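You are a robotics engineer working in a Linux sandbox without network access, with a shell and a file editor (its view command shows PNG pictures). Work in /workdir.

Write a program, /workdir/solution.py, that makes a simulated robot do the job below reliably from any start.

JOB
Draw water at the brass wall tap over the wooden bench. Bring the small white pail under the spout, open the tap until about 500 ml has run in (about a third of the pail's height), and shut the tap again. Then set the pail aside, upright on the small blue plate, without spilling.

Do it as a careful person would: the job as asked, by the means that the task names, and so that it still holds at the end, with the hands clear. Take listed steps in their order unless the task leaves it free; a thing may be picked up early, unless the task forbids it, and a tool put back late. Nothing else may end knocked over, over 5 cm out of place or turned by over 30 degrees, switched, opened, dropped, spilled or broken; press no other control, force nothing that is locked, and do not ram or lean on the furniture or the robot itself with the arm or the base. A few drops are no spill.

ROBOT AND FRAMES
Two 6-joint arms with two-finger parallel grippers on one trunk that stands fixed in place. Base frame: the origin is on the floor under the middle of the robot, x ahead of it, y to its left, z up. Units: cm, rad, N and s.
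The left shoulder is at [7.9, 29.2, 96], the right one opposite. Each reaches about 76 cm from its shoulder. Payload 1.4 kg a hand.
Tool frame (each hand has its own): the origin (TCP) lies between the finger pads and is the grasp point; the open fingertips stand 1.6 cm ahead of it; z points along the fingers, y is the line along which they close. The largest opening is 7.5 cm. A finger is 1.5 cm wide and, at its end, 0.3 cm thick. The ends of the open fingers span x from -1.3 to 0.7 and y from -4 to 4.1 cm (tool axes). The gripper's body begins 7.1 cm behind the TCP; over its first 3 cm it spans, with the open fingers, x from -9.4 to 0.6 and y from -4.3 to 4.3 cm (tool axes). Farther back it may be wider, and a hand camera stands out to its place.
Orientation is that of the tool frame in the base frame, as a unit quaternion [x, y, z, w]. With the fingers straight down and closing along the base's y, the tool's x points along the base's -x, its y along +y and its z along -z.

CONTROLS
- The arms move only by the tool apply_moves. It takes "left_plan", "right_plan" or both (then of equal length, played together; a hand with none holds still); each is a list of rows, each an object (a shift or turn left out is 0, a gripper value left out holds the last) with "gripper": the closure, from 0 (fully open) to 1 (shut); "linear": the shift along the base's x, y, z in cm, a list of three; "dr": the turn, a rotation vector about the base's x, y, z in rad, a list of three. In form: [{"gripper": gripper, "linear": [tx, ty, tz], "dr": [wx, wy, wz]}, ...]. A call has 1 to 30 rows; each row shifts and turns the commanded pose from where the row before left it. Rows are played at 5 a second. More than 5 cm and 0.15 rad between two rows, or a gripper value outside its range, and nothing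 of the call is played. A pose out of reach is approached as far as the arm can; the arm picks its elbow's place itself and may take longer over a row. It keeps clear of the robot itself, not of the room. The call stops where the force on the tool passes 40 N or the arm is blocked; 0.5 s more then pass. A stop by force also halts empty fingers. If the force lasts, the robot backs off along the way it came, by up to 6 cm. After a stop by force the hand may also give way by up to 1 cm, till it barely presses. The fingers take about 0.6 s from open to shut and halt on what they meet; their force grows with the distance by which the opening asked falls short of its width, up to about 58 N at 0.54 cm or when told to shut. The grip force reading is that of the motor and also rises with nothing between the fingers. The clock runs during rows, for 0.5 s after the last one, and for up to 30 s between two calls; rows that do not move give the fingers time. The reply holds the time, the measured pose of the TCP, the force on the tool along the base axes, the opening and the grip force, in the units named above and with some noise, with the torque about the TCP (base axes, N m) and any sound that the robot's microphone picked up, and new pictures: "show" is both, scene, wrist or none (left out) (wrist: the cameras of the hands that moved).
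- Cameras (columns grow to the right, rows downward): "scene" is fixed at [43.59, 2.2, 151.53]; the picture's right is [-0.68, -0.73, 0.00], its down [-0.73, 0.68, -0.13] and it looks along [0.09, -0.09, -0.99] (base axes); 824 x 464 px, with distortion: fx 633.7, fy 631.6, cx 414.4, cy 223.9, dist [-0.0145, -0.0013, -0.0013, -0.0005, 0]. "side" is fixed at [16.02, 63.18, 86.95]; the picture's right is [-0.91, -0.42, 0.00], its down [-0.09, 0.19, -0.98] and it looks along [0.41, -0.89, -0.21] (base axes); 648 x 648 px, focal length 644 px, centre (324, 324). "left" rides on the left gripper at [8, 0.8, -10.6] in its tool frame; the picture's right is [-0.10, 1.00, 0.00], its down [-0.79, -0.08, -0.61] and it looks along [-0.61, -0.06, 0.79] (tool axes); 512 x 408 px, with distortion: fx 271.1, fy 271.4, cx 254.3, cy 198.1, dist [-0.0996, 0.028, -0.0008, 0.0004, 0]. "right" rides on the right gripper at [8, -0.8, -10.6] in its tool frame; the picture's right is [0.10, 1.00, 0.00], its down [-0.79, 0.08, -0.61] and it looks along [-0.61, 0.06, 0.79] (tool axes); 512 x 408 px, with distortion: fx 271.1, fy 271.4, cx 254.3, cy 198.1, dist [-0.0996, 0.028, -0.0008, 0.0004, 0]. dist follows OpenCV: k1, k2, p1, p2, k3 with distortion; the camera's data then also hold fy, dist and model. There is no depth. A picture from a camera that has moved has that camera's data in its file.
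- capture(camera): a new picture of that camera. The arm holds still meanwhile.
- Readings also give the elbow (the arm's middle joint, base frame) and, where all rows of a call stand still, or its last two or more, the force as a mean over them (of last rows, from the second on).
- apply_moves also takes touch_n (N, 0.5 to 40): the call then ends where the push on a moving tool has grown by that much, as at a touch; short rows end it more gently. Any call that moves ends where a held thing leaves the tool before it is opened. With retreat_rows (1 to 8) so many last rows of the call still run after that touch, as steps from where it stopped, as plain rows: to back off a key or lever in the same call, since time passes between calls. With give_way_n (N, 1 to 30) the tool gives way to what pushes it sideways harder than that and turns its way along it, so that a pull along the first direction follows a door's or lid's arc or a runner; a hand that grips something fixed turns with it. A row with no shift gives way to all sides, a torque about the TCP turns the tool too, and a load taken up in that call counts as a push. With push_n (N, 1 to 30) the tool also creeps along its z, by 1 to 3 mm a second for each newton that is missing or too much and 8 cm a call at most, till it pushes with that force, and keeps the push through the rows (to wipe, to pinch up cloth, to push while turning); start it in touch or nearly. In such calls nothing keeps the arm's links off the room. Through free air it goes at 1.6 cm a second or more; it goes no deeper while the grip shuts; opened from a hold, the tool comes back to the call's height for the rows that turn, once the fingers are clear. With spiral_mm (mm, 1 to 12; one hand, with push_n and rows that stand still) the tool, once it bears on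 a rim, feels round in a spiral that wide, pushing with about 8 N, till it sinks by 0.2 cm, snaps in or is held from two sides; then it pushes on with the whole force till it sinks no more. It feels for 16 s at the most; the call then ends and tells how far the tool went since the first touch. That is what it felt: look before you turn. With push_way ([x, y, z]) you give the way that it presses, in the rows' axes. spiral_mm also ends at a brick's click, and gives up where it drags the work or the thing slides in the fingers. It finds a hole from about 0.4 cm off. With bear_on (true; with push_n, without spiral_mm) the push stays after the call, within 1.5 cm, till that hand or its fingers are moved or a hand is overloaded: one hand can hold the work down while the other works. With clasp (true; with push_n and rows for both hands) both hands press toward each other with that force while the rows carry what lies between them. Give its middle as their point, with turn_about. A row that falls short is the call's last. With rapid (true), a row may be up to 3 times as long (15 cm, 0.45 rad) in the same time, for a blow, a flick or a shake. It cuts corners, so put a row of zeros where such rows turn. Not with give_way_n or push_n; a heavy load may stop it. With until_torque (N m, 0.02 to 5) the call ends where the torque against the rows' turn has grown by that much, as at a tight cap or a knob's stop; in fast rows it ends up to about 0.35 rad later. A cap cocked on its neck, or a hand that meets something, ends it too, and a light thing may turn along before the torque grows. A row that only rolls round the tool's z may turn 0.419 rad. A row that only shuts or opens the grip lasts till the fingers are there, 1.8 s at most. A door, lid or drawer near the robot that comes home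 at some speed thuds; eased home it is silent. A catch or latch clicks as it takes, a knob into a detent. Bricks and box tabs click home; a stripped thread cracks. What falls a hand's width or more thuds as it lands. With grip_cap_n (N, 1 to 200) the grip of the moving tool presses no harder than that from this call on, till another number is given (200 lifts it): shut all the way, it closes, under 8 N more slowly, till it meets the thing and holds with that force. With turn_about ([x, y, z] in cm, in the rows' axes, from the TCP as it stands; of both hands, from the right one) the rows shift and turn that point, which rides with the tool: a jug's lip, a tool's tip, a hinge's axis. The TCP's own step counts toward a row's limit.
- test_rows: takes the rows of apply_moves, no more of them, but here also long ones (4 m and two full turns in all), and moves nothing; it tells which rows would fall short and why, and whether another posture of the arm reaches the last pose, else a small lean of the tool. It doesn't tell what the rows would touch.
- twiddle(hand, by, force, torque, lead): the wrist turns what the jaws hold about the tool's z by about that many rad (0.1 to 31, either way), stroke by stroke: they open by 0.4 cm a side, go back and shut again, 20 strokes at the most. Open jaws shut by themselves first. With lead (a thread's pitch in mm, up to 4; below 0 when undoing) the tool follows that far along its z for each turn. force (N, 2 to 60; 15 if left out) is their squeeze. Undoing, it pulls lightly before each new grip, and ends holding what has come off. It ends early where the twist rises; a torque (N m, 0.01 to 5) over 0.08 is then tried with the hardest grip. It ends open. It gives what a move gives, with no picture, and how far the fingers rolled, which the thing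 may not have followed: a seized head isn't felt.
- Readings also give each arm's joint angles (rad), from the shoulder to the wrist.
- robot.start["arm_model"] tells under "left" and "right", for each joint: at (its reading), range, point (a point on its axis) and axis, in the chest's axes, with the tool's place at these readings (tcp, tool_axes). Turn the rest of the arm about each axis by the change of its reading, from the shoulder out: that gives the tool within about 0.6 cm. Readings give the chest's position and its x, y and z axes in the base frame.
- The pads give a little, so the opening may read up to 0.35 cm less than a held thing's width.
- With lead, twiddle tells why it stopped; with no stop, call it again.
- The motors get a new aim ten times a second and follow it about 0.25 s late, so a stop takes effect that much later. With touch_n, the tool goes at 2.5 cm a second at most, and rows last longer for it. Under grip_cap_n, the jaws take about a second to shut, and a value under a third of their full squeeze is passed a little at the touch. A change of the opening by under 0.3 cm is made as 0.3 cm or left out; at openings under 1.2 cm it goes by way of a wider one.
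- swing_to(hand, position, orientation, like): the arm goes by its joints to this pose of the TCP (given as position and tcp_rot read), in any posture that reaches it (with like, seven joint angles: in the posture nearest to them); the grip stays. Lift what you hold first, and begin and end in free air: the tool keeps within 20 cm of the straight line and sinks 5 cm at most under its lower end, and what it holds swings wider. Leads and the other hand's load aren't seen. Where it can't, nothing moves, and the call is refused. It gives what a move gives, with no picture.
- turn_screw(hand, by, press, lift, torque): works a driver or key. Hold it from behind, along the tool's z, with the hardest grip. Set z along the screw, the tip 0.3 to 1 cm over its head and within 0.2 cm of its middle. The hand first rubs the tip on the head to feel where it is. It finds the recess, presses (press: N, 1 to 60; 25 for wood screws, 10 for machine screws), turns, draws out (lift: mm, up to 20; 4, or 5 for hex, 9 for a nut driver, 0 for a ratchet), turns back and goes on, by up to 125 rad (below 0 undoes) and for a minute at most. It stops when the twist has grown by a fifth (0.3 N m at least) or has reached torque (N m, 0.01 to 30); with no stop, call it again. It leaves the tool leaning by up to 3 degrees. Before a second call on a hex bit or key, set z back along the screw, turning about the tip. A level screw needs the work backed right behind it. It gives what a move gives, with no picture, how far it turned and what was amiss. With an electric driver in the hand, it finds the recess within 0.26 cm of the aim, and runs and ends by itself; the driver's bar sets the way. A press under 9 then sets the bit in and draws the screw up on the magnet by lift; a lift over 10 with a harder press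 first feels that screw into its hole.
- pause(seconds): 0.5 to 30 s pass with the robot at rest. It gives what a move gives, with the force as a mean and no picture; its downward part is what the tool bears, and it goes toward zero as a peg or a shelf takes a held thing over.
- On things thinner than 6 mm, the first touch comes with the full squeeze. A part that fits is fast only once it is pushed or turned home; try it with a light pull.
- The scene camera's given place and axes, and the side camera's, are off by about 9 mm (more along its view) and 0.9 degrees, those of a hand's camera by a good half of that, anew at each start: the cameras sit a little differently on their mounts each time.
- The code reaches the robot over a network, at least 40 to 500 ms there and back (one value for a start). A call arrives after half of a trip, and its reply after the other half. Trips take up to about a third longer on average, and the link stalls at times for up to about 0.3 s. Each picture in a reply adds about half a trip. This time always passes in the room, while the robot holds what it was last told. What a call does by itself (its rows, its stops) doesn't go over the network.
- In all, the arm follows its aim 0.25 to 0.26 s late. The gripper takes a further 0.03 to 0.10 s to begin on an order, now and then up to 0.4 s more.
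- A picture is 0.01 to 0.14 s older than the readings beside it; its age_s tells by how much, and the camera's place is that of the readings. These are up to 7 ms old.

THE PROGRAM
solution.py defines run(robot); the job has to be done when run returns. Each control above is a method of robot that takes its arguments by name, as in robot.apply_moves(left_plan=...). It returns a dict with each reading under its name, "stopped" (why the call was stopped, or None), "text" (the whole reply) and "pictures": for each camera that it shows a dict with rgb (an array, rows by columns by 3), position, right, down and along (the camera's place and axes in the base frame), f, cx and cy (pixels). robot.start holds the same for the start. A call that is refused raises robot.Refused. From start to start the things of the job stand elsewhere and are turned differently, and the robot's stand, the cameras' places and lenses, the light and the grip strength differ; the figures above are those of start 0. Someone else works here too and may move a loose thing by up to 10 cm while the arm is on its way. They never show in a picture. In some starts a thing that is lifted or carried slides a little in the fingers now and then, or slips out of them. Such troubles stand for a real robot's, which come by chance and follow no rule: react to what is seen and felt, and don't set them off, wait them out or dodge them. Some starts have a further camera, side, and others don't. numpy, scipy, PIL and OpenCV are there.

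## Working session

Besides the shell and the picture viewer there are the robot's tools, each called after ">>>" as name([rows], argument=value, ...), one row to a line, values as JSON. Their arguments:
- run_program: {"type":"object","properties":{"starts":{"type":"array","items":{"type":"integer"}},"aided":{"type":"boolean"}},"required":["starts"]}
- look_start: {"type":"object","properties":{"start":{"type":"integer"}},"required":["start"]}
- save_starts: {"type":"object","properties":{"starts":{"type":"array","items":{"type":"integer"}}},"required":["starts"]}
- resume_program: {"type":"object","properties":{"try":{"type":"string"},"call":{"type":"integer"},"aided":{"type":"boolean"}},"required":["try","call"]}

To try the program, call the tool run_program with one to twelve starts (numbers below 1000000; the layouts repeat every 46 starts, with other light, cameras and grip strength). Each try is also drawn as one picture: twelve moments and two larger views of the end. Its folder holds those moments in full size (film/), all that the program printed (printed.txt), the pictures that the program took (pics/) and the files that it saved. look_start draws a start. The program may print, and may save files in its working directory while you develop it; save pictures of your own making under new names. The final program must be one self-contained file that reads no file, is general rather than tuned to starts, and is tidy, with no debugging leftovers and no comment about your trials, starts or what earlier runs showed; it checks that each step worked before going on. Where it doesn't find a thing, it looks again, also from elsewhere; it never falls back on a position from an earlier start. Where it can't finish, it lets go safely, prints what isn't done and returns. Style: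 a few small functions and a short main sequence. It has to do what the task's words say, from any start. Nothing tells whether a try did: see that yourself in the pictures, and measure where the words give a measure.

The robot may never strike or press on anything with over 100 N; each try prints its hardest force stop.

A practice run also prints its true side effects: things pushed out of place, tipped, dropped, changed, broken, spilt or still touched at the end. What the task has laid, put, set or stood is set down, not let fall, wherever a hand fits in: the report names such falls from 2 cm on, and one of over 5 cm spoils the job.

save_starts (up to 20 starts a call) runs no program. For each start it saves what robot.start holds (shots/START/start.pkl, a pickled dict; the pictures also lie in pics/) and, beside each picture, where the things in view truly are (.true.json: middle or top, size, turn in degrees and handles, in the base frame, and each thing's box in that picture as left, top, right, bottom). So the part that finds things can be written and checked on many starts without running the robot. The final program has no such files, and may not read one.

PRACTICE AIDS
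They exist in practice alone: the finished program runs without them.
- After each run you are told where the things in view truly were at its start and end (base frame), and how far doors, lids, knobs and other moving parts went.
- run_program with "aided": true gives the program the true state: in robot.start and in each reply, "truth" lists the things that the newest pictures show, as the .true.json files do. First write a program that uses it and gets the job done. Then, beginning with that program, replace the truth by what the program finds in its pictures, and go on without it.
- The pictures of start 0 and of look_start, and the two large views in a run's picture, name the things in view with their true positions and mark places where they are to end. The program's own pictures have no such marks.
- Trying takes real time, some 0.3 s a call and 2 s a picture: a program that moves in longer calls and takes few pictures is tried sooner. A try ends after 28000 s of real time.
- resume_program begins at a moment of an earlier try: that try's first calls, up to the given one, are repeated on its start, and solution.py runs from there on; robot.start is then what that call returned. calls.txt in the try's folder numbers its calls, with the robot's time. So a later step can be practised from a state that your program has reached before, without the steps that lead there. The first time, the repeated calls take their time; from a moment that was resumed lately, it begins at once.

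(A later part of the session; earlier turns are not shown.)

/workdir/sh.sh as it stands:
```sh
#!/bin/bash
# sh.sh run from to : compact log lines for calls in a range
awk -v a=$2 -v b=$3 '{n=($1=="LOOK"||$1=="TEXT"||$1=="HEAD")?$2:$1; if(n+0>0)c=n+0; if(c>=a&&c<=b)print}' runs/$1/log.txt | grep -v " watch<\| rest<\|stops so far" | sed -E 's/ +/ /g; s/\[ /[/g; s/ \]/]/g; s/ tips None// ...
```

```bash
cd /workdir && ./sh.sh 043_start41 55 130 260
```

```text
LOOK 56 right t99.0 hold<carry<fill<work {'tap': 0.73, 'plate': 0.54, 'pail': 0.69} fix [-0.46 -0.19 0.11] [-2.96 1.64 -0.53]
 head 0.0 (true 0.0) plate [53.38 9.41] true [53.7, 9.9, 46.2] pail [58.02 9.14 56.46] lean 1.8 true [58.0, 8.9, 56.7] 3
 57 l t101.2 hold<carry to [58.7 13.15 61.23] err [-0.52 0.5 -0.76] [-0.1 0.6 -0.2] F [-3.0, 1.9, -0.8] w 0.77 el 1.459 ht -2/45 lag [0.7 -0.5 0.7 -0.6 -1.1 0.4] 
 58 l t102.5 hold<carry to [58.7 13.15 61.23] err [-0.07 0.01 -0.3] [0.3 0.3 0.4] F [-1.0, 1.4, -1.9] w 0.77 el 1.433 ht -1/45 lag [0.7 -0.5 1. -0.8 -1.4 0.] 
 59 l t104.1 hold<carry to [57.86 12.04 61.23] err [0.03 -0.01 -0.04] [-0.2 0.1 -0.1] F [-2.1, 0.8, -0.1] w 0.77 el 1.351 ht 1/40 lag [0.7 -0.5 1. -0.6 -1.5 0.1] 
LOOK 60 right t104.9 hold<carry<fill<work {'tap': 0.71, 'plate': 0.47, 'pail': 0.63} fix [-0.4 -0.17 0.3] [-2.96 1.59 -0.49]
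 head 0.0 (true 0.0) plate [53.46 9.49] true [53.7, 9.9, 46.2] pail [55.74 7.46 56.14] lean 11.2 true [55.6, 7.4, 56.5] 14
 61 l t107.6 hold<carry to [59.4 10.63 61.27] err [0.44 -0.27 0.9] [-0.6 -1. 0.3] F [-9.1, 4.8, 4.0] w 0.77 el 0.967 ht 9/36 lag [0.3 -0.2 0.1 -0. -0.4 -0.3] 
 62 l t108.8 hold<carry to [59.4 10.63 61.27] err [0.2 -0.15 0.16] [-0. -0.2 0.1] F [-4.6, 3.3, 1.3] w 0.77 el 0.942 ht 10/35 lag [0.1 -0.1 -0. 0. -0.1 -0.4] 
LOOK 63 right t109.7 hold<carry<fill<work {'tap': 0.7, 'plate': 0.47, 'pail': 0.59} fix [-0.76 -0.29 0.35] [-2.96 1.64 -0.52]
 head 0.0 (true 0.0) plate [53.17 9.49] true [53.7, 9.9, 46.2] pail [57.02 6.51 56.41] lean 19.1 true [56.9, 6.4, 56.5] 23
 64 l t111.8 hold<carry to [60.73 9.59 60.99] err [-0.18 0.06 -0.04] [0.6 -0.1 -0.5] F [-11.1, 4.6, 3.3] w 0.77 el 0.661 ht 10/33 lag [0.2 -0.1 0. -0.6 -0. 0.1] 
LOOK 65 right t112.6 hold<carry<fill<work {'tap': 0.72, 'plate': 0.47, 'pail': 0.54} fix [-0.53 -0.18 0.17] [-2.96 1.64 -0.53]
 head 0.0 (true 0.0) plate [53.38 9.5] true [53.7, 9.9, 46.2] pail [58.15 5.67 55.93] lean 19.5 true [57.6, 5.6, 56.2] 24
 TEXT 66 None ['left hand out of reach, approached as far as the arm can: row 3 (row 3: the arm is stretched; short by 0.4 cm and 0.0 rad)']
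 66 l t114.4 hold<carry to [61.32 8.58 60.85] err [1.6 -0.31 2.07] [-2. -3.7 -0.3] F [-3.0, 2.5, 4.7] w 0.77 el 0.318 ht 8/36 lag [-1.4 0.2 -2.1 1.4 3.6 0.4] 
 TEXT 67 None ['left hand out of reach, approached as far as the arm can: row 4 (row 4: the arm is stretched; short by 0.7 cm and 0.017 rad)']
 67 l t115.8 hold<carry to [61.32 8.58 60.85] err [-2.25 1.41 -1.97] [1.9 4. -0.2] F [-7.4, 4.5, 4.8] w 0.77 el 0.323 ht 17/29 lag [0.9 -1.2 -0.1 -0.5 -0.4 0.7] 
 TEXT 68 None ['left hand out of reach, approached as far as the arm can: row 3 (row 3: the arm is stretched; short by 1.3 cm and 0.017 rad)']
 68 l t117.1 hold<carry to [61.32 8.58 60.85] err [-2.26 1.43 -2.29] [2. 3.9 -0.2] F [-0.6, 1.4, -2.7] w 0.77 el 0.248 ht 17/29 lag [3.1 -2.7 2.2 -2.4 -4.2 0.9] 
 69 l t119.0 relax<hold<carry to [60.79 9.51 60.96] err [-2.37 1.37 -1.33] [1.1 1.8 -0.3] F [10.7, -4.4, -5.9] w 0.77 el 0.876 ht 11/31 lag [2.4 -1.4 1.3 -1.1 -1.8 0.3] 
LEVEL held up 69 hold<carry<fill<work
LOOK 70 right t119.9 hold<carry<fill<work {'tap': 0.66, 'plate': 0.42, 'pail': 0.52} fix [-1.11 -0.42 0.54] [-2.96 1.63 -0.52]
 head 0.0 (true 0.0) plate [52.86 9.44] true [53.7, 9.9, 46.2] pail [54.84 6.61 54.35] lean 22.3 true [55.2, 6.7, 54.8] 26
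 71 l t122.1 hold<carry to [60.21 9.99 61.48] err [0.29 0.01 0.76] [-0.4 0.1 -0.7] F [-6.7, 2.7, 1.5] w 0.77 el 0.723 ht 11/33 lag [2.1 -1.5 0.7 -0.8 -1.9 1.] 
 72 l t123.7 hold<carry to [60.21 9.99 61.48] err [0.45 0.05 0.44] [-0.2 -0.9 0.1] F [-13.3, 6.8, 5.2] w 0.77 el 0.724 ht 12/34 lag [1.7 -1.6 0.2 -0.6 -1.1 1.] 
 73 l t125.1 hold<carry to [60.21 9.99 61.48] err [0.01 -0.05 0.06] [-0.1 -0.3 0.3] F [-12.7, 6.6, 6.0] w 0.77 el 0.724 ht 12/33 lag [1.7 -1.5 0.2 -0.5 -0.8 0.7] 
 TEXT 74 None ['left hand out of reach, approached as far as the arm can: row 4 (row 4: the arm is stretched; short by 0.5 cm and 0.0 rad)']
 74 l t126.5 hold<carry to [62.07 8.98 60.71] err [1.52 -0.82 2.59] [-2.4 -3.7 -0.2] F [-5.1, 2.2, 5.6] w 0.77 el 0.337 ht 9/38 lag [0.2 -0.7 -2.4 1.9 2.9 0.9] 
 TEXT 75 None ['left hand out of reach, approached as far as the arm can: row 3 (row 3: the arm is stretched; short by 0.9 cm and 0.017 rad)']
 75 l t127.7 hold<carry to [62.07 8.98 60.71] err [-0.44 0.1 -0.17] [-0.4 0. -0.2] F [-3.9, 2.6, 3.3] w 0.77 el 0.326 ht 12/34 lag [0.6 -0.8 -2.3 2.3 2.9 1.1] 
LOOK 76 right t128.6 hold<carry<fill<work {'tap': 0.68, 'plate': 0.48, 'pail': 0.61} fix [-0.65 -0.2 0.14] [-2.97 1.63 -0.53]
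 head 0.0 (true 0.0) plate [53.28 9.45] true [53.7, 9.9, 46.2] pail [58.22 5.23 55.51] lean 19.4 true [58.3, 5.4, 56.0] 23
 TEXT 77 None ['left hand out of reach, approached as far as the arm can: row 2 (row 2: the arm is stretched; short by 0.8 cm and 0.017 rad)']
 77 l t130.2 hold<carry to [62.33 8.25 60.54] err [-0.66 0.74 0.07] [-1.5 0.3 0.1] F [1.1, -0.3, -0.9] w 0.77 el 0.297 ht 12/35 lag [1.3 -1.5 -2.3 3.8 2.6 1.1] 
 TEXT 78 None ['left hand out of reach, approached as far as the arm can: row 2 (row 2: the arm is stretched; short by 0.7 cm and 0.017 rad)']
 78 l t131.2 hold<carry to [62.33 8.25 60.54] err [-0.52 0.6 0.29] [-1.2 -0.5 0.3] F [-0.4, 0.4, 1.0] w 0.77 el 0.337 ht 13/35 lag [1.8 -2.1 -2.6 5. 3.1 0.8] 
 TEXT 79 None ['left hand out of reach, approached as far as the arm can: row 2 (row 2: the arm is stretched; short by 0.5 cm and 0.017 rad)']
 79 l t132.2 hold<carry to [62.33 8.25 60.54] err [-0.77 0.59 0.04] [-0.9 -0. 0.1] F [-2.9, 1.8, 2.2] w 0.77 el 0.344 ht 13/35 lag [2.6 -2.7 -2.7 6. 3.1 0.7] 
LOOK 80 right t133.1 hold<carry<fill<work {'tap': 0.7, 'plate': 0.49, 'pail': 0.63} fix [-0.58 -0.19 0.13] [-2.97 1.63 -0.53]
 head 0.0 (true 0.0) plate [53.36 9.46] true [53.7, 9.9, 46.2] pail [58.46 5.29 55.83] lean 19.7 true [58.3, 5.2, 55.9] 23
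 TEXT 81 None ['left hand out of reach, approached as far as the arm can: row 2 (row 2: the arm is stretched; short by 0.5 cm and 0.017 rad)']
 81 l t134.7 hold<carry to [62.17 8.21 60.06] err [-0.65 0.61 0.52] [1.2 -1.5 -0.] F [-2.1, 0.3, 1.7] w 0.75 el 0.305 ht 13/35 lag [3.2 -3.3 -3.2 4.8 4.7 0.6] 
 TEXT 82 None ['left hand out of reach, approached as far as the arm can: row 1 (row 1: the arm is stretched; short by 0.4 cm and 0.0 rad)']
 82 l t135.5 hold<carry to [62.17 8.21 60.06] err [-0.66 0.61 0.52] [1.2 -1.5 -0.] F [-1.9, 1.0, 2.0] w 0.75 el 0.307 ht 13/35 lag [3.8 -3.8 -3.6 3.6 6.1 0.6] slack 0.1
 TEXT 83 None ['left hand out of reach, approached as far as the arm can: row 2 (row 2: the arm is stretched; short by 0.7 cm and 0.017 rad)']
 83 l t136.5 hold<carry to [62.17 8.21 60.06] err [-0.6 0.6 0.63] [1. -1.7 -0.1] F [-3.7, 1.7, 1.4] w 0.75 el 0.354 ht 13/35 lag [3.8 -3.8 -3.7 2.2 6.7 0.5] slack 1.2
LOOK 84 right t137.4 hold<carry<fill<work {'tap': 0.71, 'plate': 0.47, 'pail': 0.61} fix [-0.58 -0.19 0.13] [-2.97 1.63 -0.52]
 head 0.0 (true 0.0) plate [53.36 9.47] true [53.7, 9.9, 46.2] pail [58.24 5.2 56.06] lean 19.5 true [58.1, 5.2, 56.0] 23
TROUBLE 137.4 the pail did not get to its place
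 TEXT 85 None ['left hand out of reach, approached as far as the arm can: row 1 (row 1: the arm is stretched; short by 0.4 cm and 0.0 rad)']
 85 l t138.9 hold<carry to [62.28 8.16 59.7] err [-0.9 0.78 0.91] [2.2 -0.5 -0.2] F [-3.2, 1.7, 3.4] w 0.75 el 0.361 ht 13/35 lag [4. -3.9 -3.7 0.2 5.6 0.5] slack 2.7
 TEXT 86 None ['left hand out of reach, approached as far as the arm can: row 1 (row 1: the arm is stretched; short by 0.4 cm and 0.0 rad)']
 86 l t139.7 hold<carry to [62.28 8.16 59.7] err [-1.22 0.81 0.55] [2.3 0. 0.2] F [-8.2, 4.2, 7.1] w 0.75 el 0.325 ht 14/34 lag [5.2 -4.7 -4.2 -1.7 5.8 0.2] slack 2.7
 TEXT 87 None ['left hand out of reach, approached as far as the arm can: row 1 (row 1: the arm is stretched; short by 0.5 cm and 0.0 rad)']
 87 l t140.6 hold<carry to [62.28 8.16 59.7] err [-0.96 0.7 0.81] [2.1 -0.4 0.2] F [-2.5, 2.0, 2.9] w 0.75 el 0.312 ht 13/34 lag [6. -5.4 -5.2 -3.2 6.6 0.1] slack 2.7
 88 l t143.2 relax<hold<carry to [65.36 4.99 57.01] err [-7.53 6.03 3.58] [3.9 -3.2 -1.1] F [8.4, -4.2, -5.5] w 0.75 el 0.819 ht 23/34 lag [7.5 -6. -3.5 -3.9 3.1 1.1] slack 0.1
LEVEL held up 88 hold<carry<fill<work
LOOK 89 right t144.0 hold<carry<fill<work {'tap': 0.71, 'plate': 0.33, 'pail': 0.42} fix [-1.12 -0.44 0.5] [-2.98 1.61 -0.51]
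 head 0.0 (true 0.0) plate [52.78 9.31] true [53.7, 9.9, 46.2] 
LOOK 91 right t147.3 hold<carry<fill<work {'tap': 0.58, 'plate': 0.57, 'pail': 0.49} fix [-2.09 -0.3 0.89] [-3.33 0.52 -0.34]
 head 0.0 (true 0.0) plate [53.18 8.5] true [53.7, 9.9, 46.2] pail [54.51 8.12 54.51] lean 28.6 true [54.7, 7.6, 55.0] 30
 92 l t150.5 hold<carry to [59.69 9.87 60.7] err [-1.71 1.07 0.96] [1.8 -1.1 -0.5] F [4.8, -3.3, -3.1] w 0.75 el 0.967 ht 17/34 lag [7.5 -5.7 -3.7 -3.9 3.4 1.] slack 2.7
 TEXT 93 None ['left hand out of reach, approached as far as the arm can: row 5 (row 5: the arm is stretched; short by 0.9 cm and 0.017 rad)']
 93 l t152.1 hold<carry to [59.69 9.87 60.7] err [3.12 -1.71 2.67] [-2.5 -4.5 0.1] F [-1.8, 1.0, 4.7] w 0.75 el 0.302 ht 10/36 lag [4.4 -4. -6. -2.2 7.4 0.7] slack 2.7
 TEXT 94 None ['left hand out of reach, approached as far as the arm can: row 3 (row 3: the arm is stretched; short by 0.6 cm and 0.017 rad)']
 94 l t153.3 hold<carry to [59.69 9.87 60.7] err [1.75 -1.05 0.91] [-1.4 -1.6 0.2] F [-6.2, 3.2, 3.7] w 0.75 el 0.346 ht 12/33 lag [3.1 -3.1 -6.1 -1.3 7.8 0.8] slack 2.7
 TEXT 95 None ['left hand out of reach, approached as far as the arm can: row 4 (row 4: the arm is stretched; short by 0.6 cm and 0.017 rad)']
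 95 l t154.8 relax<hold<carry to [65.3 5.05 57.06] err [-6.05 4.83 1.69] [0.6 -1.7 -0.2] F [0.2, 1.4, -4.9] w 0.75 el 0.246 ht 20/31 lag [5.7 -4.5 -1.3 -0.9 1.3 0.2] slack 0.6
LEVEL held up 95 hold<carry<fill<work
LOOK 97 right t157.4 hold<carry<fill<work {'tap': 0.74, 'plate': 0.43, 'pail': 0.55} fix [-0.22 0.1 -0.02] [-2.9 1.65 -0.5]
 head 0.0 (true 0.0) plate [53.79 9.51] true [53.7, 9.9, 46.2] pail [58.61 5.54 55.82] lean 20.1 true [57.9, 5.3, 56.1] 24
 TEXT 98 None ['left hand out of reach, approached as far as the arm can: row 2 (row 2: the arm is stretched; short by 0.9 cm and 0.017 rad)']
 98 l t159.0 hold<carry to [61.62 7.94 60.01] err [-0.57 0.97 0.95] [2.7 -0.2 0.1] F [0.6, 0.5, -2.8] w 0.75 el 0.262 ht 15/34 lag [3.7 -3.8 -3.7 -1.2 4.2 0.] slack 1.9
 TEXT 99 None ['left hand out of reach, approached as far as the arm can: row 1 (row 1: the arm is stretched; short by 0.4 cm and 0.0 rad)']
 99 l t159.8 hold<carry to [61.62 7.94 60.01] err [-0.44 0.85 0.87] [2.6 -0.6 0.1] F [0.1, 1.4, -1.6] w 0.75 el 0.232 ht 15/34 lag [3.7 -4.2 -4.1 -3. 4.5 -0.1] slack 2.7
 TEXT 100 None ['left hand out of reach, approached as far as the arm can: row 2 (row 2: the arm is stretched; short by 1.0 cm and 0.017 rad)']
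 100 l t160.9 hold<carry to [61.62 7.94 60.01] err [0.85 0.26 2.63] [1.3 -3.1 0.1] F [-3.0, 1.6, 4.6] w 0.75 el 0.298 ht 12/36 lag [3. -4.4 -6.7 -3.8 7.5 -0.3] slack 2.7
 101 l t163.0 relax<hold<carry to [64.99 5.35 57.42] err [-5.27 5.21 3.86] [5. -2.9 -0.4] F [9.5, -4.0, -7.6] w 0.74 el 0.468 ht 24/34 lag [5.3 -5.2 -3.9 -5. 2.9 0.4] 
LEVEL held up 101 hold<carry<fill<work
LOOK 102 right t163.8 hold<carry<fill<work {'tap': 0.69, 'plate': 0.41, 'pail': 0.49} fix [-0.41 0.01 0.18] [-2.89 1.66 -0.51]
 head 0.0 (true 0.0) plate [53.56 9.51] true [53.7, 9.9, 46.2] pail [56.8 7.66 55.82] lean 27.9 true [56.7, 7.2, 55.9] 30
 103 l t166.9 hold<carry to [60.67 9.34 61.14] err [-2.85 2.12 0.05] [4.3 2.2 -0.5] F [11.3, -6.5, -8.9] w 0.75 el 0.853 ht 23/33 lag [6.4 -5.6 -2.8 -6.6 0.4 0.8] slack 2.7
 TEXT 104 None ['left hand out of reach, approached as far as the arm can: row 5 (row 5: the arm is stretched; short by 1.4 cm and 0.017 rad)']
 104 l t168.5 hold<carry to [60.67 9.34 61.14] err [2.17 -1.22 2.66] [-1.8 -4.1 0.1] F [-5.7, 3.1, 2.6] w 0.74 el 0.325 ht 13/37 lag [4. -4.4 -5.8 -5. 5. -0.1] slack 2.7
 TEXT 105 None ['left hand out of reach, approached as far as the arm can: row 2 (row 2: the arm is stretched; short by 0.4 cm and 0.017 rad)']
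 105 l t169.5 hold<carry to [60.67 9.34 61.14] err [1.21 -0.77 1.11] [-1. -2. 0.2] F [0.5, -0.3, -2.2] w 0.74 el 0.265 ht 15/36 lag [3.9 -4.2 -5.4 -5.1 4.6 0.2] slack 2.7
 106 l t172.3 relax<hold<carry to [64.99 5.35 57.42] err [-4.08 4.38 5.14] [3.7 -4.9 -0.6] F [4.0, -1.1, -4.2] w 0.74 el 0.379 ht 21/35 lag [4. -4.3 -5.1 -3.7 4.8 0.6] slack 0.1
LEVEL held up 106 hold<carry<fill<work
LOOK 107 right t173.2 hold<carry<fill<work {'tap': 0.72, 'plate': 0.45, 'pail': 0.6} fix [-0.2 0.12 0.01] [-2.91 1.65 -0.49]
 head 0.0 (true 0.0) plate [53.8 9.51] true [53.7, 9.9, 46.2] pail [58.38 6.73 57.08] lean 23.5 true [57.7, 6.4, 57.2] 28
TROUBLE 173.2 the pail did not get to its place
 TEXT 108 None ['left hand out of reach, approached as far as the arm can: row 3 (row 3: the arm is stretched; short by 0.9 cm and 0.035 rad)']
 108 l t175.0 hold<carry to [61.49 8.74 60.53] err [-0.47 0.72 1.91] [4.5 -1. -0.2] F [-8.5, 3.9, 3.2] w 0.74 el 0.33 ht 19/35 lag [3.3 -3.7 -5.1 -5.7 4.3 0.6] slack 2.7
 TEXT 109 None ['left hand out of reach, approached as far as the arm can: row 2 (row 2: the arm is stretched; short by 1.0 cm and 0.017 rad)']
 109 l t176.1 hold<carry to [61.49 8.74 60.53] err [-0.4 0.56 1.82] [3.9 -1. -0.2] F [-5.9, 2.8, 3.4] w 0.74 el 0.323 ht 19/35 lag [3.8 -4.3 -6.8 -9.1 5.3 0.5] slack 2.7
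 TEXT 110 None ['left hand out of reach, approached as far as the arm can: row 2 (row 2: the arm is stretched; short by 1.1 cm and 0.017 rad)']
 110 l t177.2 hold<carry to [61.49 8.74 60.53] err [-0.97 0.59 0.68] [3.6 -0.4 -0.2] F [-0.5, -0.4, -1.4] w 0.74 el 0.379 ht 18/34 lag [4.9 -5. -7.4 -12.4 5.8 0.7] slack 2.7
 TEXT 111 None ['left hand out of reach, approached as far as the arm can: row 8 (row 8: the arm would meet the other arm; short by 0.5 cm and 0.017 rad)']
 111 l t179.4 relax<hold<carry to [64.95 5.39 57.48] err [-4.86 4.79 5.84] [8. -4.6 -0.7] F [4.9, -1.9, -4.9] w 0.74 el 0.476 ht 27/37 lag [4.5 -4.5 -5.6 -7.9 4.3 0.6] slack 0.5
LEVEL held up 111 hold<carry<fill<work
LOOK 112 right t180.3 hold<carry<fill<work {'tap': 0.74, 'plate': 0.43, 'pail': 0.57} fix [-0.23 0.08 0.05] [-2.92 1.64 -0.49]
 head 0.0 (true 0.0) plate [53.71 9.45] true [53.7, 9.9, 46.2] pail [57.86 7.37 57.38] lean 27.1 true [57.2, 7.1, 57.6] 31
 TEXT 113 None ['left hand out of reach, approached as far as the arm can: row 4 (row 4: the arm is stretched; short by 0.6 cm and 0.017 rad)']
 113 l t182.3 hold<carry to [60.62 9.6 62.08] err [-0.25 0.07 1.09] [2.5 0.3 -0.6] F [-10.7, 5.4, 3.1] w 0.62 el 0.4 ht 23/35 lag [3.7 -3.5 -5.1 -7.1 3.1 1.1] slack 2.7
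 TEXT 114 None ['left hand out of reach, approached as far as the arm can: row 2 (row 2: the arm is stretched; short by 1.1 cm and 0.017 rad)']
 114 l t183.3 hold<carry to [60.62 9.6 62.08] err [-1.34 0.64 -0.55] [3.5 2.8 -0.4] F [-1.3, 0.2, -0.3] w 0.62 el 0.276 ht 27/34 lag [5.1 -4.3 -4.4 -10.7 0.6 1.3] slack 2.7
 TEXT 115 None ['left hand out of reach, approached as far as the arm can: row 2 (row 2: the arm is stretched; short by 0.7 cm and 0.017 rad)']
 115 l t184.3 hold<carry to [60.62 9.6 62.08] err [0.61 -0.48 1.21] [0.6 -1.7 -0.3] F [-5.8, 1.5, 1.1] w 0.62 el 0.347 ht 20/36 lag [4. -3.6 -6.2 -10.5 3.6 1.] slack 2.7
 TEXT 116 None ['left hand out of reach, approached as far as the arm can: row 11 (row 11: the arm would meet the other arm; short by 0.4 cm and 0.0 rad)']
 116 l t187.2 relax<hold<carry to [64.63 5.67 57.75] err [-4.41 3.97 5.73] [7. -3.8 -1.3] F [0.6, 0.7, 0.1] w 0.62 el 0.337 ht 25/36 lag [4. -3.6 -5.1 -6.6 3.1 1.2] slack 0.9
LEVEL held up 116 hold<carry<fill<work
LOOK 117 right t188.0 hold<carry<fill<work {'tap': 0.72, 'plate': 0.45, 'pail': 0.58} fix [-0.36 0.03 0.06] [-2.91 1.66 -0.51]
 head 0.0 (true 0.0) plate [53.59 9.4] true [53.7, 9.9, 46.2] pail [57.67 6.87 58.09] lean 25.5 true [57.2, 6.7, 58.0] 28
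 TEXT 118 None ['left hand out of reach, approached as far as the arm can: row 2 (row 2: the arm is stretched; short by 0.7 cm and 0.017 rad)']
 118 l t189.6 hold<carry to [60.99 9.28 61.83] err [-0.73 0.36 1.58] [4.7 -2.2 -0.4] F [2.3, -1.2, -1.4] w 0.62 el 0.34 ht 25/36 lag [3.7 -3.2 -5.3 -8.6 4.4 1.2] slack 2.7
 TEXT 119 None ['left hand out of reach, approached as far as the arm can: row 2 (row 2: the arm is stretched; short by 1.0 cm and 0.035 rad)']
 119 l t190.7 hold<carry to [60.99 9.28 61.83] err [-1.92 0.96 0.07] [5.7 0.6 -0.7] F [-0.8, -0.6, -0.8] w 0.62 el 0.274 ht 28/34 lag [5.7 -4.2 -5.3 -13.6 3.5 2.1] slack 2.7
 TEXT 120 None ['left hand out of reach, approached as far as the arm can: row 2 (row 2: the arm is stretched; short by 0.8 cm and 0.017 rad)']
 120 l t191.7 hold<carry to [60.99 9.28 61.83] err [-0.97 0.37 0.69] [4. -1.5 -0.8] F [-1.7, 0.6, -0.3] w 0.62 el 0.297 ht 25/35 lag [6.2 -4.4 -6.5 -16.8 5.9 2.3] slack 2.7
 TEXT 121 None ['left hand out of reach, approached as far as the arm can: row 4 (row 4: the arm would meet the other arm; short by 0.4 cm and 0.017 rad)']
 121 l t193.1 relax<hold<carry to [64.24 6.07 58.4] err [-4.52 3.87 4.58] [7. -3.1 -1.3] F [10.0, -5.0, -7.1] w 0.62 el 0.513 ht 26/36 lag [4.3 -3.7 -4.3 -6.7 2.9 1.2] slack 0.4
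LEVEL held up 121 hold<carry<fill<work
LOOK 122 right t193.9 hold<carry<fill<work {'tap': 0.73, 'plate': 0.44, 'pail': 0.65} fix [-0.26 0.13 0.09] [-2.94 1.62 -0.48]
 head 0.0 (true 0.0) plate [53.73 9.52] true [53.7, 9.9, 46.2] pail [57.55 7.03 57.4] lean 26.7 true [57.2, 6.7, 57.2] 29
 TEXT 123 None ['left hand out of reach, approached as far as the arm can: row 3 (row 3: the arm is stretched; short by 0.4 cm and 0.017 rad)']
 123 l t195.9 hold<carry to [60.45 9.58 61.6] err [-0.07 -0.28 1.67] [2.9 -1.5 -0.6] F [-5.3, 1.4, 0.6] w 0.62 el 0.344 ht 23/35 lag [3.2 -2.4 -4.6 -6.5 3.2 1.3] slack 2.5
 TEXT 124 None ['left hand out of reach, approached as far as the arm can: row 2 (row 2: the arm is stretched; short by 1.0 cm and 0.035 rad)']
 124 l t197.0 hold<carry to [60.45 9.58 61.6] err [-0.19 -0.25 1.28] [2.5 -1.1 -0.5] F [0.8, -1.1, -0.4] w 0.62 el 0.281 ht 23/35 lag [3.5 -2.4 -5.3 -8.9 3.9 1.7] slack 2.7
 TEXT 125 None ['left hand out of reach, approached as far as the arm can: row 2 (row 2: the arm is stretched; short by 1.1 cm and 0.035 rad)']
 125 l t198.0 hold<carry to [60.45 9.58 61.6] err [-1.21 0.19 -0.67] [2.6 1. -0.6] F [-1.7, -1.2, -4.6] w 0.62 el 0.246 ht 24/33 lag [4.8 -2.8 -4.5 -11.2 2.9 2.3] slack 2.7
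 TEXT 126 None ['left hand out of reach, approached as far as the arm can: row 4 (row 4: the arm would meet the other arm; short by 0.5 cm and 0.017 rad)']
 126 l t199.4 relax<hold<carry to [63.99 6.28 58.63] err [-4.2 3.32 3.42] [5.2 -1.9 -1.] F [0.1, 0.3, -2.8] w 0.62 el 0.255 ht 25/35 lag [4.2 -3.3 -3.4 -5.2 1.9 1.] 
LEVEL held up 126 hold<carry<fill<work
LOOK 127 right t200.2 hold<carry<fill<work {'tap': 0.73, 'plate': 0.43, 'pail': 0.57} fix [-0.2 0.14 0.] [-2.91 1.64 -0.49]
 head 0.0 (true 0.0) plate [53.81 9.53] true [53.7, 9.9, 46.2] pail [57.86 6.88 56.29] lean 24.2 true [56.8, 6.5, 56.6] 28
TROUBLE 200.2 the pail did not get to its place
 TEXT 128 None ['left hand out of reach, approached as far as the arm can: row 2 (row 2: the arm is stretched; short by 0.3 cm and 0.017 rad)']
 128 l t201.9 hold<carry to [60.25 9.13 61.3] err [-0.58 0.57 0.43] [4.8 -2.8 -0.2] F [-0.2, 0.4, -3.9] w 0.62 el 0.234 ht 25/34 lag [4.3 -3.5 -3.4 -8.8 4.2 1.1] slack 0.8
 TEXT 129 None ['left hand out of reach, approached as far as the arm can: row 2 (row 2: the arm is stretched; short by 0.3 cm and 0.017 rad)']
 129 l t202.9 hold<carry to [60.25 9.13 61.3] err [-1.08 0.85 -0.35] [4.8 -1.6 -0.3] F [-2.4, 1.7, -5.3] w 0.62 el 0.236 ht 26/33 lag [4.8 -3.8 -2.6 -11.7 4.8 1.3] slack 1.7
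 TEXT 130 None ['left hand out of reach, approached as far as the arm can: row 2 (row 2: the arm is stretched; short by 0.6 cm and 0.035 rad)']
 130 l t203.9 hold<carry to [60.25 9.13 61.3] err [-0.33 0.18 0.77] [3.4 -2.8 -0.5] F [-1.3, 0.5, -0.5] w 0.62 el 0.274 ht 23/34 lag [4.2 -3.3 -3.4 -12.6 7. 1.5] slack 2.7
```

```bash
cd /workdir && ./sh.sh 043_start4 62 108 230
```

```text
 62 l t112.3 hold<carry to [60.74 10.51 60.68] err [0.59 -0.24 0.46] [-0.5 -1. -0.4] F [-1.3, 1.3, 2.5] w 0.64 el 0.716 ht 6/33 lag [-0.5 0.1 -0.6 0.4 0.7 0.4] 
 63 l t113.6 hold<carry to [60.74 10.51 60.68] err [-0.53 0.14 -0.59] [0.5 1. 0.1] F [5.2, -2.0, -2.3] w 0.64 el 0.717 ht 8/31 lag [0. -0. -0.1 -0.1 -0.3 0.4] 
 64 l t114.9 hold<carry to [60.74 10.51 60.68] err [-0.34 0.19 -0.6] [0.3 0.6 0.2] F [-2.9, 2.4, 1.0] w 0.64 el 0.717 ht 8/32 lag [0.4 -0.2 0.5 -0.4 -0.9 0.1] 
LOOK 65 right t115.8 hold<carry<fill<work {'tap': 0.72, 'plate': 0.46, 'pail': 0.65} fix [-0.9 -0.09 0.95] [-0.26 -1.56 -2.8]
 head 0.0 (true 0.0) plate [57.85 7.35] true [58.5, 7.9, 46.2] pail [56.9 5.38 54.38] lean 18.2 true [57.1, 5.5, 55.0] 20
 66 l t118.0 hold<carry to [61.61 10.5 61.05] err [-0.57 0.13 -0.59] [-0.2 1.1 0.1] F [-6.4, 3.0, 1.9] w 0.64 el 0.689 ht 8/33 lag [0.9 -0.3 1.1 -0.2 -1.9 -0.] 
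 67 l t119.3 hold<carry to [61.61 10.5 61.05] err [-0.1 0.11 -0.3] [-0. 0.3 0.1] F [-8.6, 4.6, 2.3] w 0.64 el 0.668 ht 8/34 lag [1. -0.4 1.4 -0.2 -2.2 -0.2] 
LOOK 68 right t120.2 hold<carry<fill<work {'tap': 0.73, 'plate': 0.54, 'pail': 0.59} fix [-0.48 0.11 0.74] [-0.26 -1.58 -2.8]
 head 0.0 (true 0.0) plate [58.23 7.49] true [58.5, 7.9, 46.2] pail [58.49 5.61 55.56] lean 17.0 true [58.2, 5.5, 55.6] 19
 TEXT 69 None ['left hand out of reach, approached as far as the arm can: row 3 (row 3: the arm is stretched; short by 0.6 cm and 0.035 rad)']
 69 l t122.2 hold<carry to [62.17 9.5 60.74] err [-0.98 1.04 -0.76] [0.7 -0.6 -1.4] F [5.0, -2.2, -6.3] w 0.64 el 0.339 ht 11/31 lag [2. -1.4 2.1 -0.8 -1.5 1.1] 
 TEXT 70 None ['left hand out of reach, approached as far as the arm can: row 2 (row 2: the arm is stretched; short by 0.7 cm and 0.017 rad)']
 70 l t123.4 hold<carry to [62.17 9.5 60.74] err [-1.4 1.09 -1.18] [0.9 0.2 -1.3] F [1.5, -0.1, -3.3] w 0.64 el 0.293 ht 12/30 lag [3.4 -2.5 3.3 -1.7 -1.7 2.4] 
 TEXT 71 None ['left hand out of reach, approached as far as the arm can: row 2 (row 2: the arm is stretched; short by 0.8 cm and 0.017 rad)']
 71 l t124.5 hold<carry to [62.17 9.5 60.74] err [-0.8 0.67 -0.25] [0.3 -0.9 -1.1] F [3.5, -0.3, -3.8] w 0.64 el 0.295 ht 11/31 lag [3.6 -2.7 3. -1.7 -0.5 3.] slack 1.0
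LOOK 72 right t125.5 hold<carry<fill<work {'tap': 0.74, 'plate': 0.44, 'pail': 0.69} fix [-0.45 0.12 0.72] [-0.25 -1.58 -2.8]
 head 0.0 (true 0.0) plate [58.3 7.51] true [58.5, 7.9, 46.2] pail [57.1 5.81 55.3] lean 20.1 true [56.9, 5.7, 55.4] 21
 TEXT 73 None ['left hand out of reach, approached as far as the arm can: row 2 (row 2: the arm is stretched; short by 1.1 cm and 0.0 rad)']
 73 l t127.2 hold<carry to [63.24 8.98 60.53] err [-1.56 1.01 0.12] [0.1 -0.7 -1.] F [0.9, 0.3, -4.5] w 0.64 el 0.316 ht 10/32 lag [4.4 -3.2 2.8 -1.5 0.3 3.6] slack 1.9
 TEXT 74 None ['left hand out of reach, approached as far as the arm can: row 1 (row 1: the arm is stretched; short by 0.3 cm and 0.0 rad)']
 74 l t128.3 hold<carry to [63.24 8.98 60.53] err [-1.29 0.89 0.68] [-0.2 -1.1 -0.9] F [1.6, 0.5, -4.2] w 0.64 el 0.312 ht 10/32 lag [4.9 -3.6 2. -1.2 1. 3.9] slack 2.7
 TEXT 75 None ['left hand out of reach, approached as far as the arm can: row 1 (row 1: the arm is stretched; short by 0.3 cm and 0.0 rad)']
 75 l t129.2 hold<carry to [63.24 8.98 60.53] err [-1.46 0.88 0.45] [-0. -1. -1.] F [3.6, -1.1, -5.0] w 0.64 el 0.3 ht 10/32 lag [6.3 -4.4 1.9 -1.3 1.6 4.9] slack 2.7
 TEXT 76 stopped in row 7 (left hand): the arm was blocked; the commanded pose is now the measured one ['stopped in row 7 (left hand): the arm was blocked; the commanded pose is now the measured one']
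 76 l t131.9 relax<hold<carry to [64.93 7.47 63.45] err [-4.27 3.28 1.72] [-0.4 -6.6 -3.8] F [-10.1, 5.0, 4.4] w 0.64 el 1.091 ht 5/38 lag [1.1 -0.9 -4.2 1.7 6.1 0.8] slack 5.6
LEVEL held up 76 hold<carry<fill<work
LOOK 77 right t132.8 hold<carry<fill<work {'tap': 0.72, 'plate': 0.63, 'pail': 0.17} fix [-0.08 0.28 0.42] [-0.24 -1.6 -2.79]
 head 0.0 (true 0.0) plate [58.58 7.49] true [58.5, 7.9, 46.2] 
LOOK 79 right t136.2 hold<carry<fill<work {'tap': 0.89, 'plate': 0.52, 'pail': 0.61} fix [-1.34 -1.2 1.] [0.18 -1.65 -2.78]
 head 0.0 (true 0.0) plate [62.98 6.28] true [63.2, 6.4, 46.2] pail [56.43 6.32 58.06] lean 15.4 true [56.3, 6.1, 58.5] 18
 TEXT 80 None ['left hand out of reach, approached as far as the arm can: row 4 (row 4: the arm is stretched; short by 0.7 cm and 0.017 rad)']
 80 l t138.4 hold<carry to [60.71 10.46 62.39] err [1.54 -0.77 0.76] [-0.3 -0.8 1.5] F [3.3, -1.0, -1.7] w 0.64 el 0.316 ht 11/33 lag [3.2 -2.4 -1.5 -0.4 2.8 1.8] slack 2.7
 TEXT 81 None ['left hand out of reach, approached as far as the arm can: row 2 (row 2: the arm is stretched; short by 0.7 cm and 0.017 rad)']
 81 l t139.5 hold<carry to [60.71 10.46 62.39] err [-0.09 -0.08 -1.67] [1. 1.9 1.6] F [8.0, -2.1, -9.0] w 0.64 el 0.382 ht 14/30 lag [5.1 -3.4 -0.4 -1.4 2.4 1.7] slack 0.4
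 82 l t141.8 hold<carry to [60.71 10.46 62.39] err [5.41 -2.46 4.74] [-6. -12.1 2.3] F [6.1, -2.9, -6.0] w 0.88 el 0.602 ht 3/43 lag [-0.1 -1.1 -5.3 4.5 14.8 -0.8] slack 0.2
 TEXT 83 stopped in row 5 (left hand): the force on the tool passed its limit at 40 N (the readings are from after the stop); the commanded pose is now the measured one ['stopped in row 5 (left hand): the force on the tool passed 
 83 l t143.3 relax<hold<carry to [61.78 9.86 60.98] err [4.72 -1.88 4.99] [-8.5 -16.9 3.3] F [-9.5, 5.2, 2.3] w 0.68 el 0.796 ht 1/48 lag [-0.4 0. 1.2 2.6 5.3 -1.1] slack 3.8
LEVEL held up 83 hold<carry<fill<work
LOOK 85 right t146.4 hold<carry<fill<work {'tap': 0.88, 'plate': 0.51, 'pail': 0.46} fix [-1.13 0.02 1.25] [-0.44 -1.56 -2.84]
 head 0.0 (true 0.0) plate [62.52 5.9] true [63.2, 6.4, 46.2] pail [64.4 1.91 64.17] lean 10.3 true [63.7, 2.3, 61.2] 12
 TEXT 86 None ['left hand out of reach, approached as far as the arm can: row 4 (row 4: the arm is stretched; short by 1.1 cm and 0.052 rad)']
 86 l t148.5 hold<carry to [65.37 8.59 63.9] err [-0.23 -0.34 -0.59] [2.1 3.1 -0.7] F [3.9, -1.6, -4.0] w 0.68 el 0.302 ht 4/40 lag [-0.2 -0.4 -2.3 3.2 11.9 -0.9] 
 87 l t150.1 hold<carry to [65.37 8.59 63.9] err [0.56 -0.47 0.81] [-0.3 -1.4 -0.4] F [-6.5, 2.6, -0.2] w 0.68 el 0.656 ht 1/44 lag [-0.8 0.1 -3.1 3.4 13.2 -0.8] 
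 88 l t151.4 hold<carry to [65.37 8.59 63.9] err [0.81 -0.51 1.1] [-0.7 -1.4 -0.2] F [-3.0, 0.8, 1.0] w 0.68 el 0.628 ht 1/44 lag [-1.6 0.6 -4.2 4. 14.6 -0.6] 
 89 l t154.7 relax<hold<carry to [66.12 8. 67.13] err [-0.96 0.73 -0.58] [-1.8 -7.5 -0.1] F [6.7, -2.7, -8.6] w 0.68 el 1.054 ht 1/51 lag [1. -0.7 0.6 1.8 7.5 0.1] 
LEVEL held up 89 hold<carry<fill<work
LOOK 90 right t155.6 hold<carry<fill<work {'tap': 0.86, 'plate': 0.51, 'pail': 0.45} fix [-0.99 0.08 1.23] [-0.39 -1.56 -2.88]
 head 0.0 (true 0.0) plate [62.64 5.92] true [63.2, 6.4, 46.2] pail [62.26 3.04 65.87] lean 15.9 true [62.6, 3.2, 61.2] 11
TROUBLE 155.6 the pail did not get to its place
 91 l t157.9 hold<carry to [65.07 8.41 63.47] err [0.76 -0.25 2.38] [0.2 -2.2 0.7] F [-0.6, 0.4, -1.9] w 0.68 el 1.016 ht -2/52 lag [0.2 -0.5 -1.8 1.7 9.6 -1.1] 
 92 l t159.6 hold<carry to [65.07 8.41 63.47] err [1.41 -0.88 2.08] [-2.3 -3.8 0.4] F [-3.4, 0.9, 1.4] w 0.68 el 0.986 ht -4/53 lag [-1.2 0.4 -3.9 4. 13.4 -1.7] 
 93 l t162.2 hold<carry to [65.07 8.41 63.47] err [0.51 -0.28 0.71] [-1.2 -1.3 0.1] F [-0.9, 0.6, 0.4] w 0.68 el 0.993 ht -4/51 lag [-1.7 0.7 -4.5 5. 14.3 -1.5] slack 0.1
 94 l t164.9 hold<carry to [64.96 8.06 60.42] err [-0.9 0.49 -0.59] [0.6 -1.2 0.4] F [4.9, -1.7, -5.1] w 0.68 el 1.002 ht -6/50 lag [-0.2 0. -1.9 3.9 11.5 -1.9] slack 2.2
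 95 l t166.4 hold<carry to [64.96 8.06 60.42] err [1.39 -0.73 1.13] [-0.7 0.3 -0.6] F [1.3, -1.3, 0.1] w 0.68 el 0.754 ht -8/49 lag [-2.2 0.9 -5.1 5.3 15.4 -2.4] 
 96 l t168.8 hold<carry to [64.96 8.06 60.42] err [-0.8 0.37 -1.06] [-0. 0.7 0.1] F [9.0, -3.8, -7.4] w 0.68 el 0.935 ht -7/48 lag [-1. 0.3 -3.3 4.5 13. -2.1] slack 0.9
 97 l t170.9 relax<hold<carry to [63.91 8.78 59.71] err [0.93 -0.02 2.6] [-4.8 -13.1 1.8] F [0.5, 1.1, -4.0] w 0.68 el 0.993 ht -4/50 lag [-0.9 0. -2.6 4.8 13.1 -1.8] 
LEVEL held up 97 hold<carry<fill<work
LOOK 98 right t171.9 hold<carry<fill<work {'tap': 0.87, 'plate': 0.33, 'pail': 0.68} fix [-1.04 0.13 1.18] [-0.4 -1.57 -2.86]
 head 0.0 (true 0.0) plate [62.54 5.85] true [63.2, 6.4, 46.2] pail [60.76 2.3 59.48] lean 10.6 true [62.3, 2.6, 57.7] 9
 99 l t174.2 hold<carry to [65.13 8.48 60.42] err [0.55 -0.26 1.51] [-0. -0.5 -0.] F [-2.7, 0.9, 1.7] w 0.68 el 1.016 ht -5/55 lag [-1.5 0.3 -4.1 5.2 13.4 -1.6] 
 100 l t175.7 hold<carry to [65.13 8.48 60.42] err [-0.08 0.02 -0.09] [0.2 0.1 0.1] F [-4.9, 2.6, 3.0] w 0.6 el 1.014 ht -5/55 lag [-1.4 0.3 -4. 4.9 13.4 -1.7] 
 101 l t177.4 hold<carry to [65.4 8.2 58.88] err [0.16 -0.1 -0.04] [-0.2 -0.2 0.2] F [-0.6, 0.5, 2.0] w 0.6 el 0.977 ht -7/60 lag [-1.6 0.4 -4. 5.5 13.4 -1.8] 
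LOOK 103 right t179.7 hold<carry<fill<work {'tap': 0.76, 'plate': 0.56, 'pail': 0.62} fix [-1.27 -0.17 1.31] [-0.4 -1.63 -2.81]
 head 0.0 (true 0.0) plate [62.31 5.98] true [63.2, 6.4, 46.2] pail [63.18 1.91 55.55] lean 4.1 true [64.2, 1.6, 54.8] 5
 104 l t181.8 hold<carry to [64.22 8.02 58.43] err [0.37 -0.06 0.05] [-0.2 -2. 0.5] F [4.8, -1.6, -4.5] w 0.6 el 1.044 ht -8/59 lag [-2. 0.4 -4.1 5.6 15.4 -3.2] 
 105 l t183.1 hold<carry to [64.22 8.02 58.43] err [-0.05 -0.12 -0.07] [-0.2 0.1 -0.3] F [3.8, -1.8, -4.3] w 0.6 el 1.047 ht -9/57 lag [-1.9 0.5 -4. 5.9 15.2 -3.] 
LOOK 106 right t184.1 hold<carry<fill<work {'tap': 0.8, 'plate': 0.44, 'pail': 0.66} fix [-1.21 -0.15 1.2] [-0.39 -1.61 -2.8]
 head 0.0 (true 0.0) plate [62.32 5.94] true [63.2, 6.4, 46.2] pail [61.65 0.93 55.14] lean 2.3 true [62.5, 0.9, 54.5] 4
 107 l t186.0 hold<carry to [64.02 9.15 58.96] err [-0.41 -0.3 -0.59] [-0.7 1.1 -0.6] F [5.7, -2.6, -6.1] w 0.6 el 1.093 ht -8/55 lag [-1.5 0.8 -3.4 6.3 14.2 -2.1] 
 108 l t187.3 hold<carry to [64.02 9.15 58.96] err [-0.39 0.13 -0.47] [0.4 1.1 -0.2] F [6.2, -2.2, -8.4] w 0.6 el 1.101 ht -7/55 lag [-1.1 0.7 -2.9 5.8 13.2 -1.6] 
```

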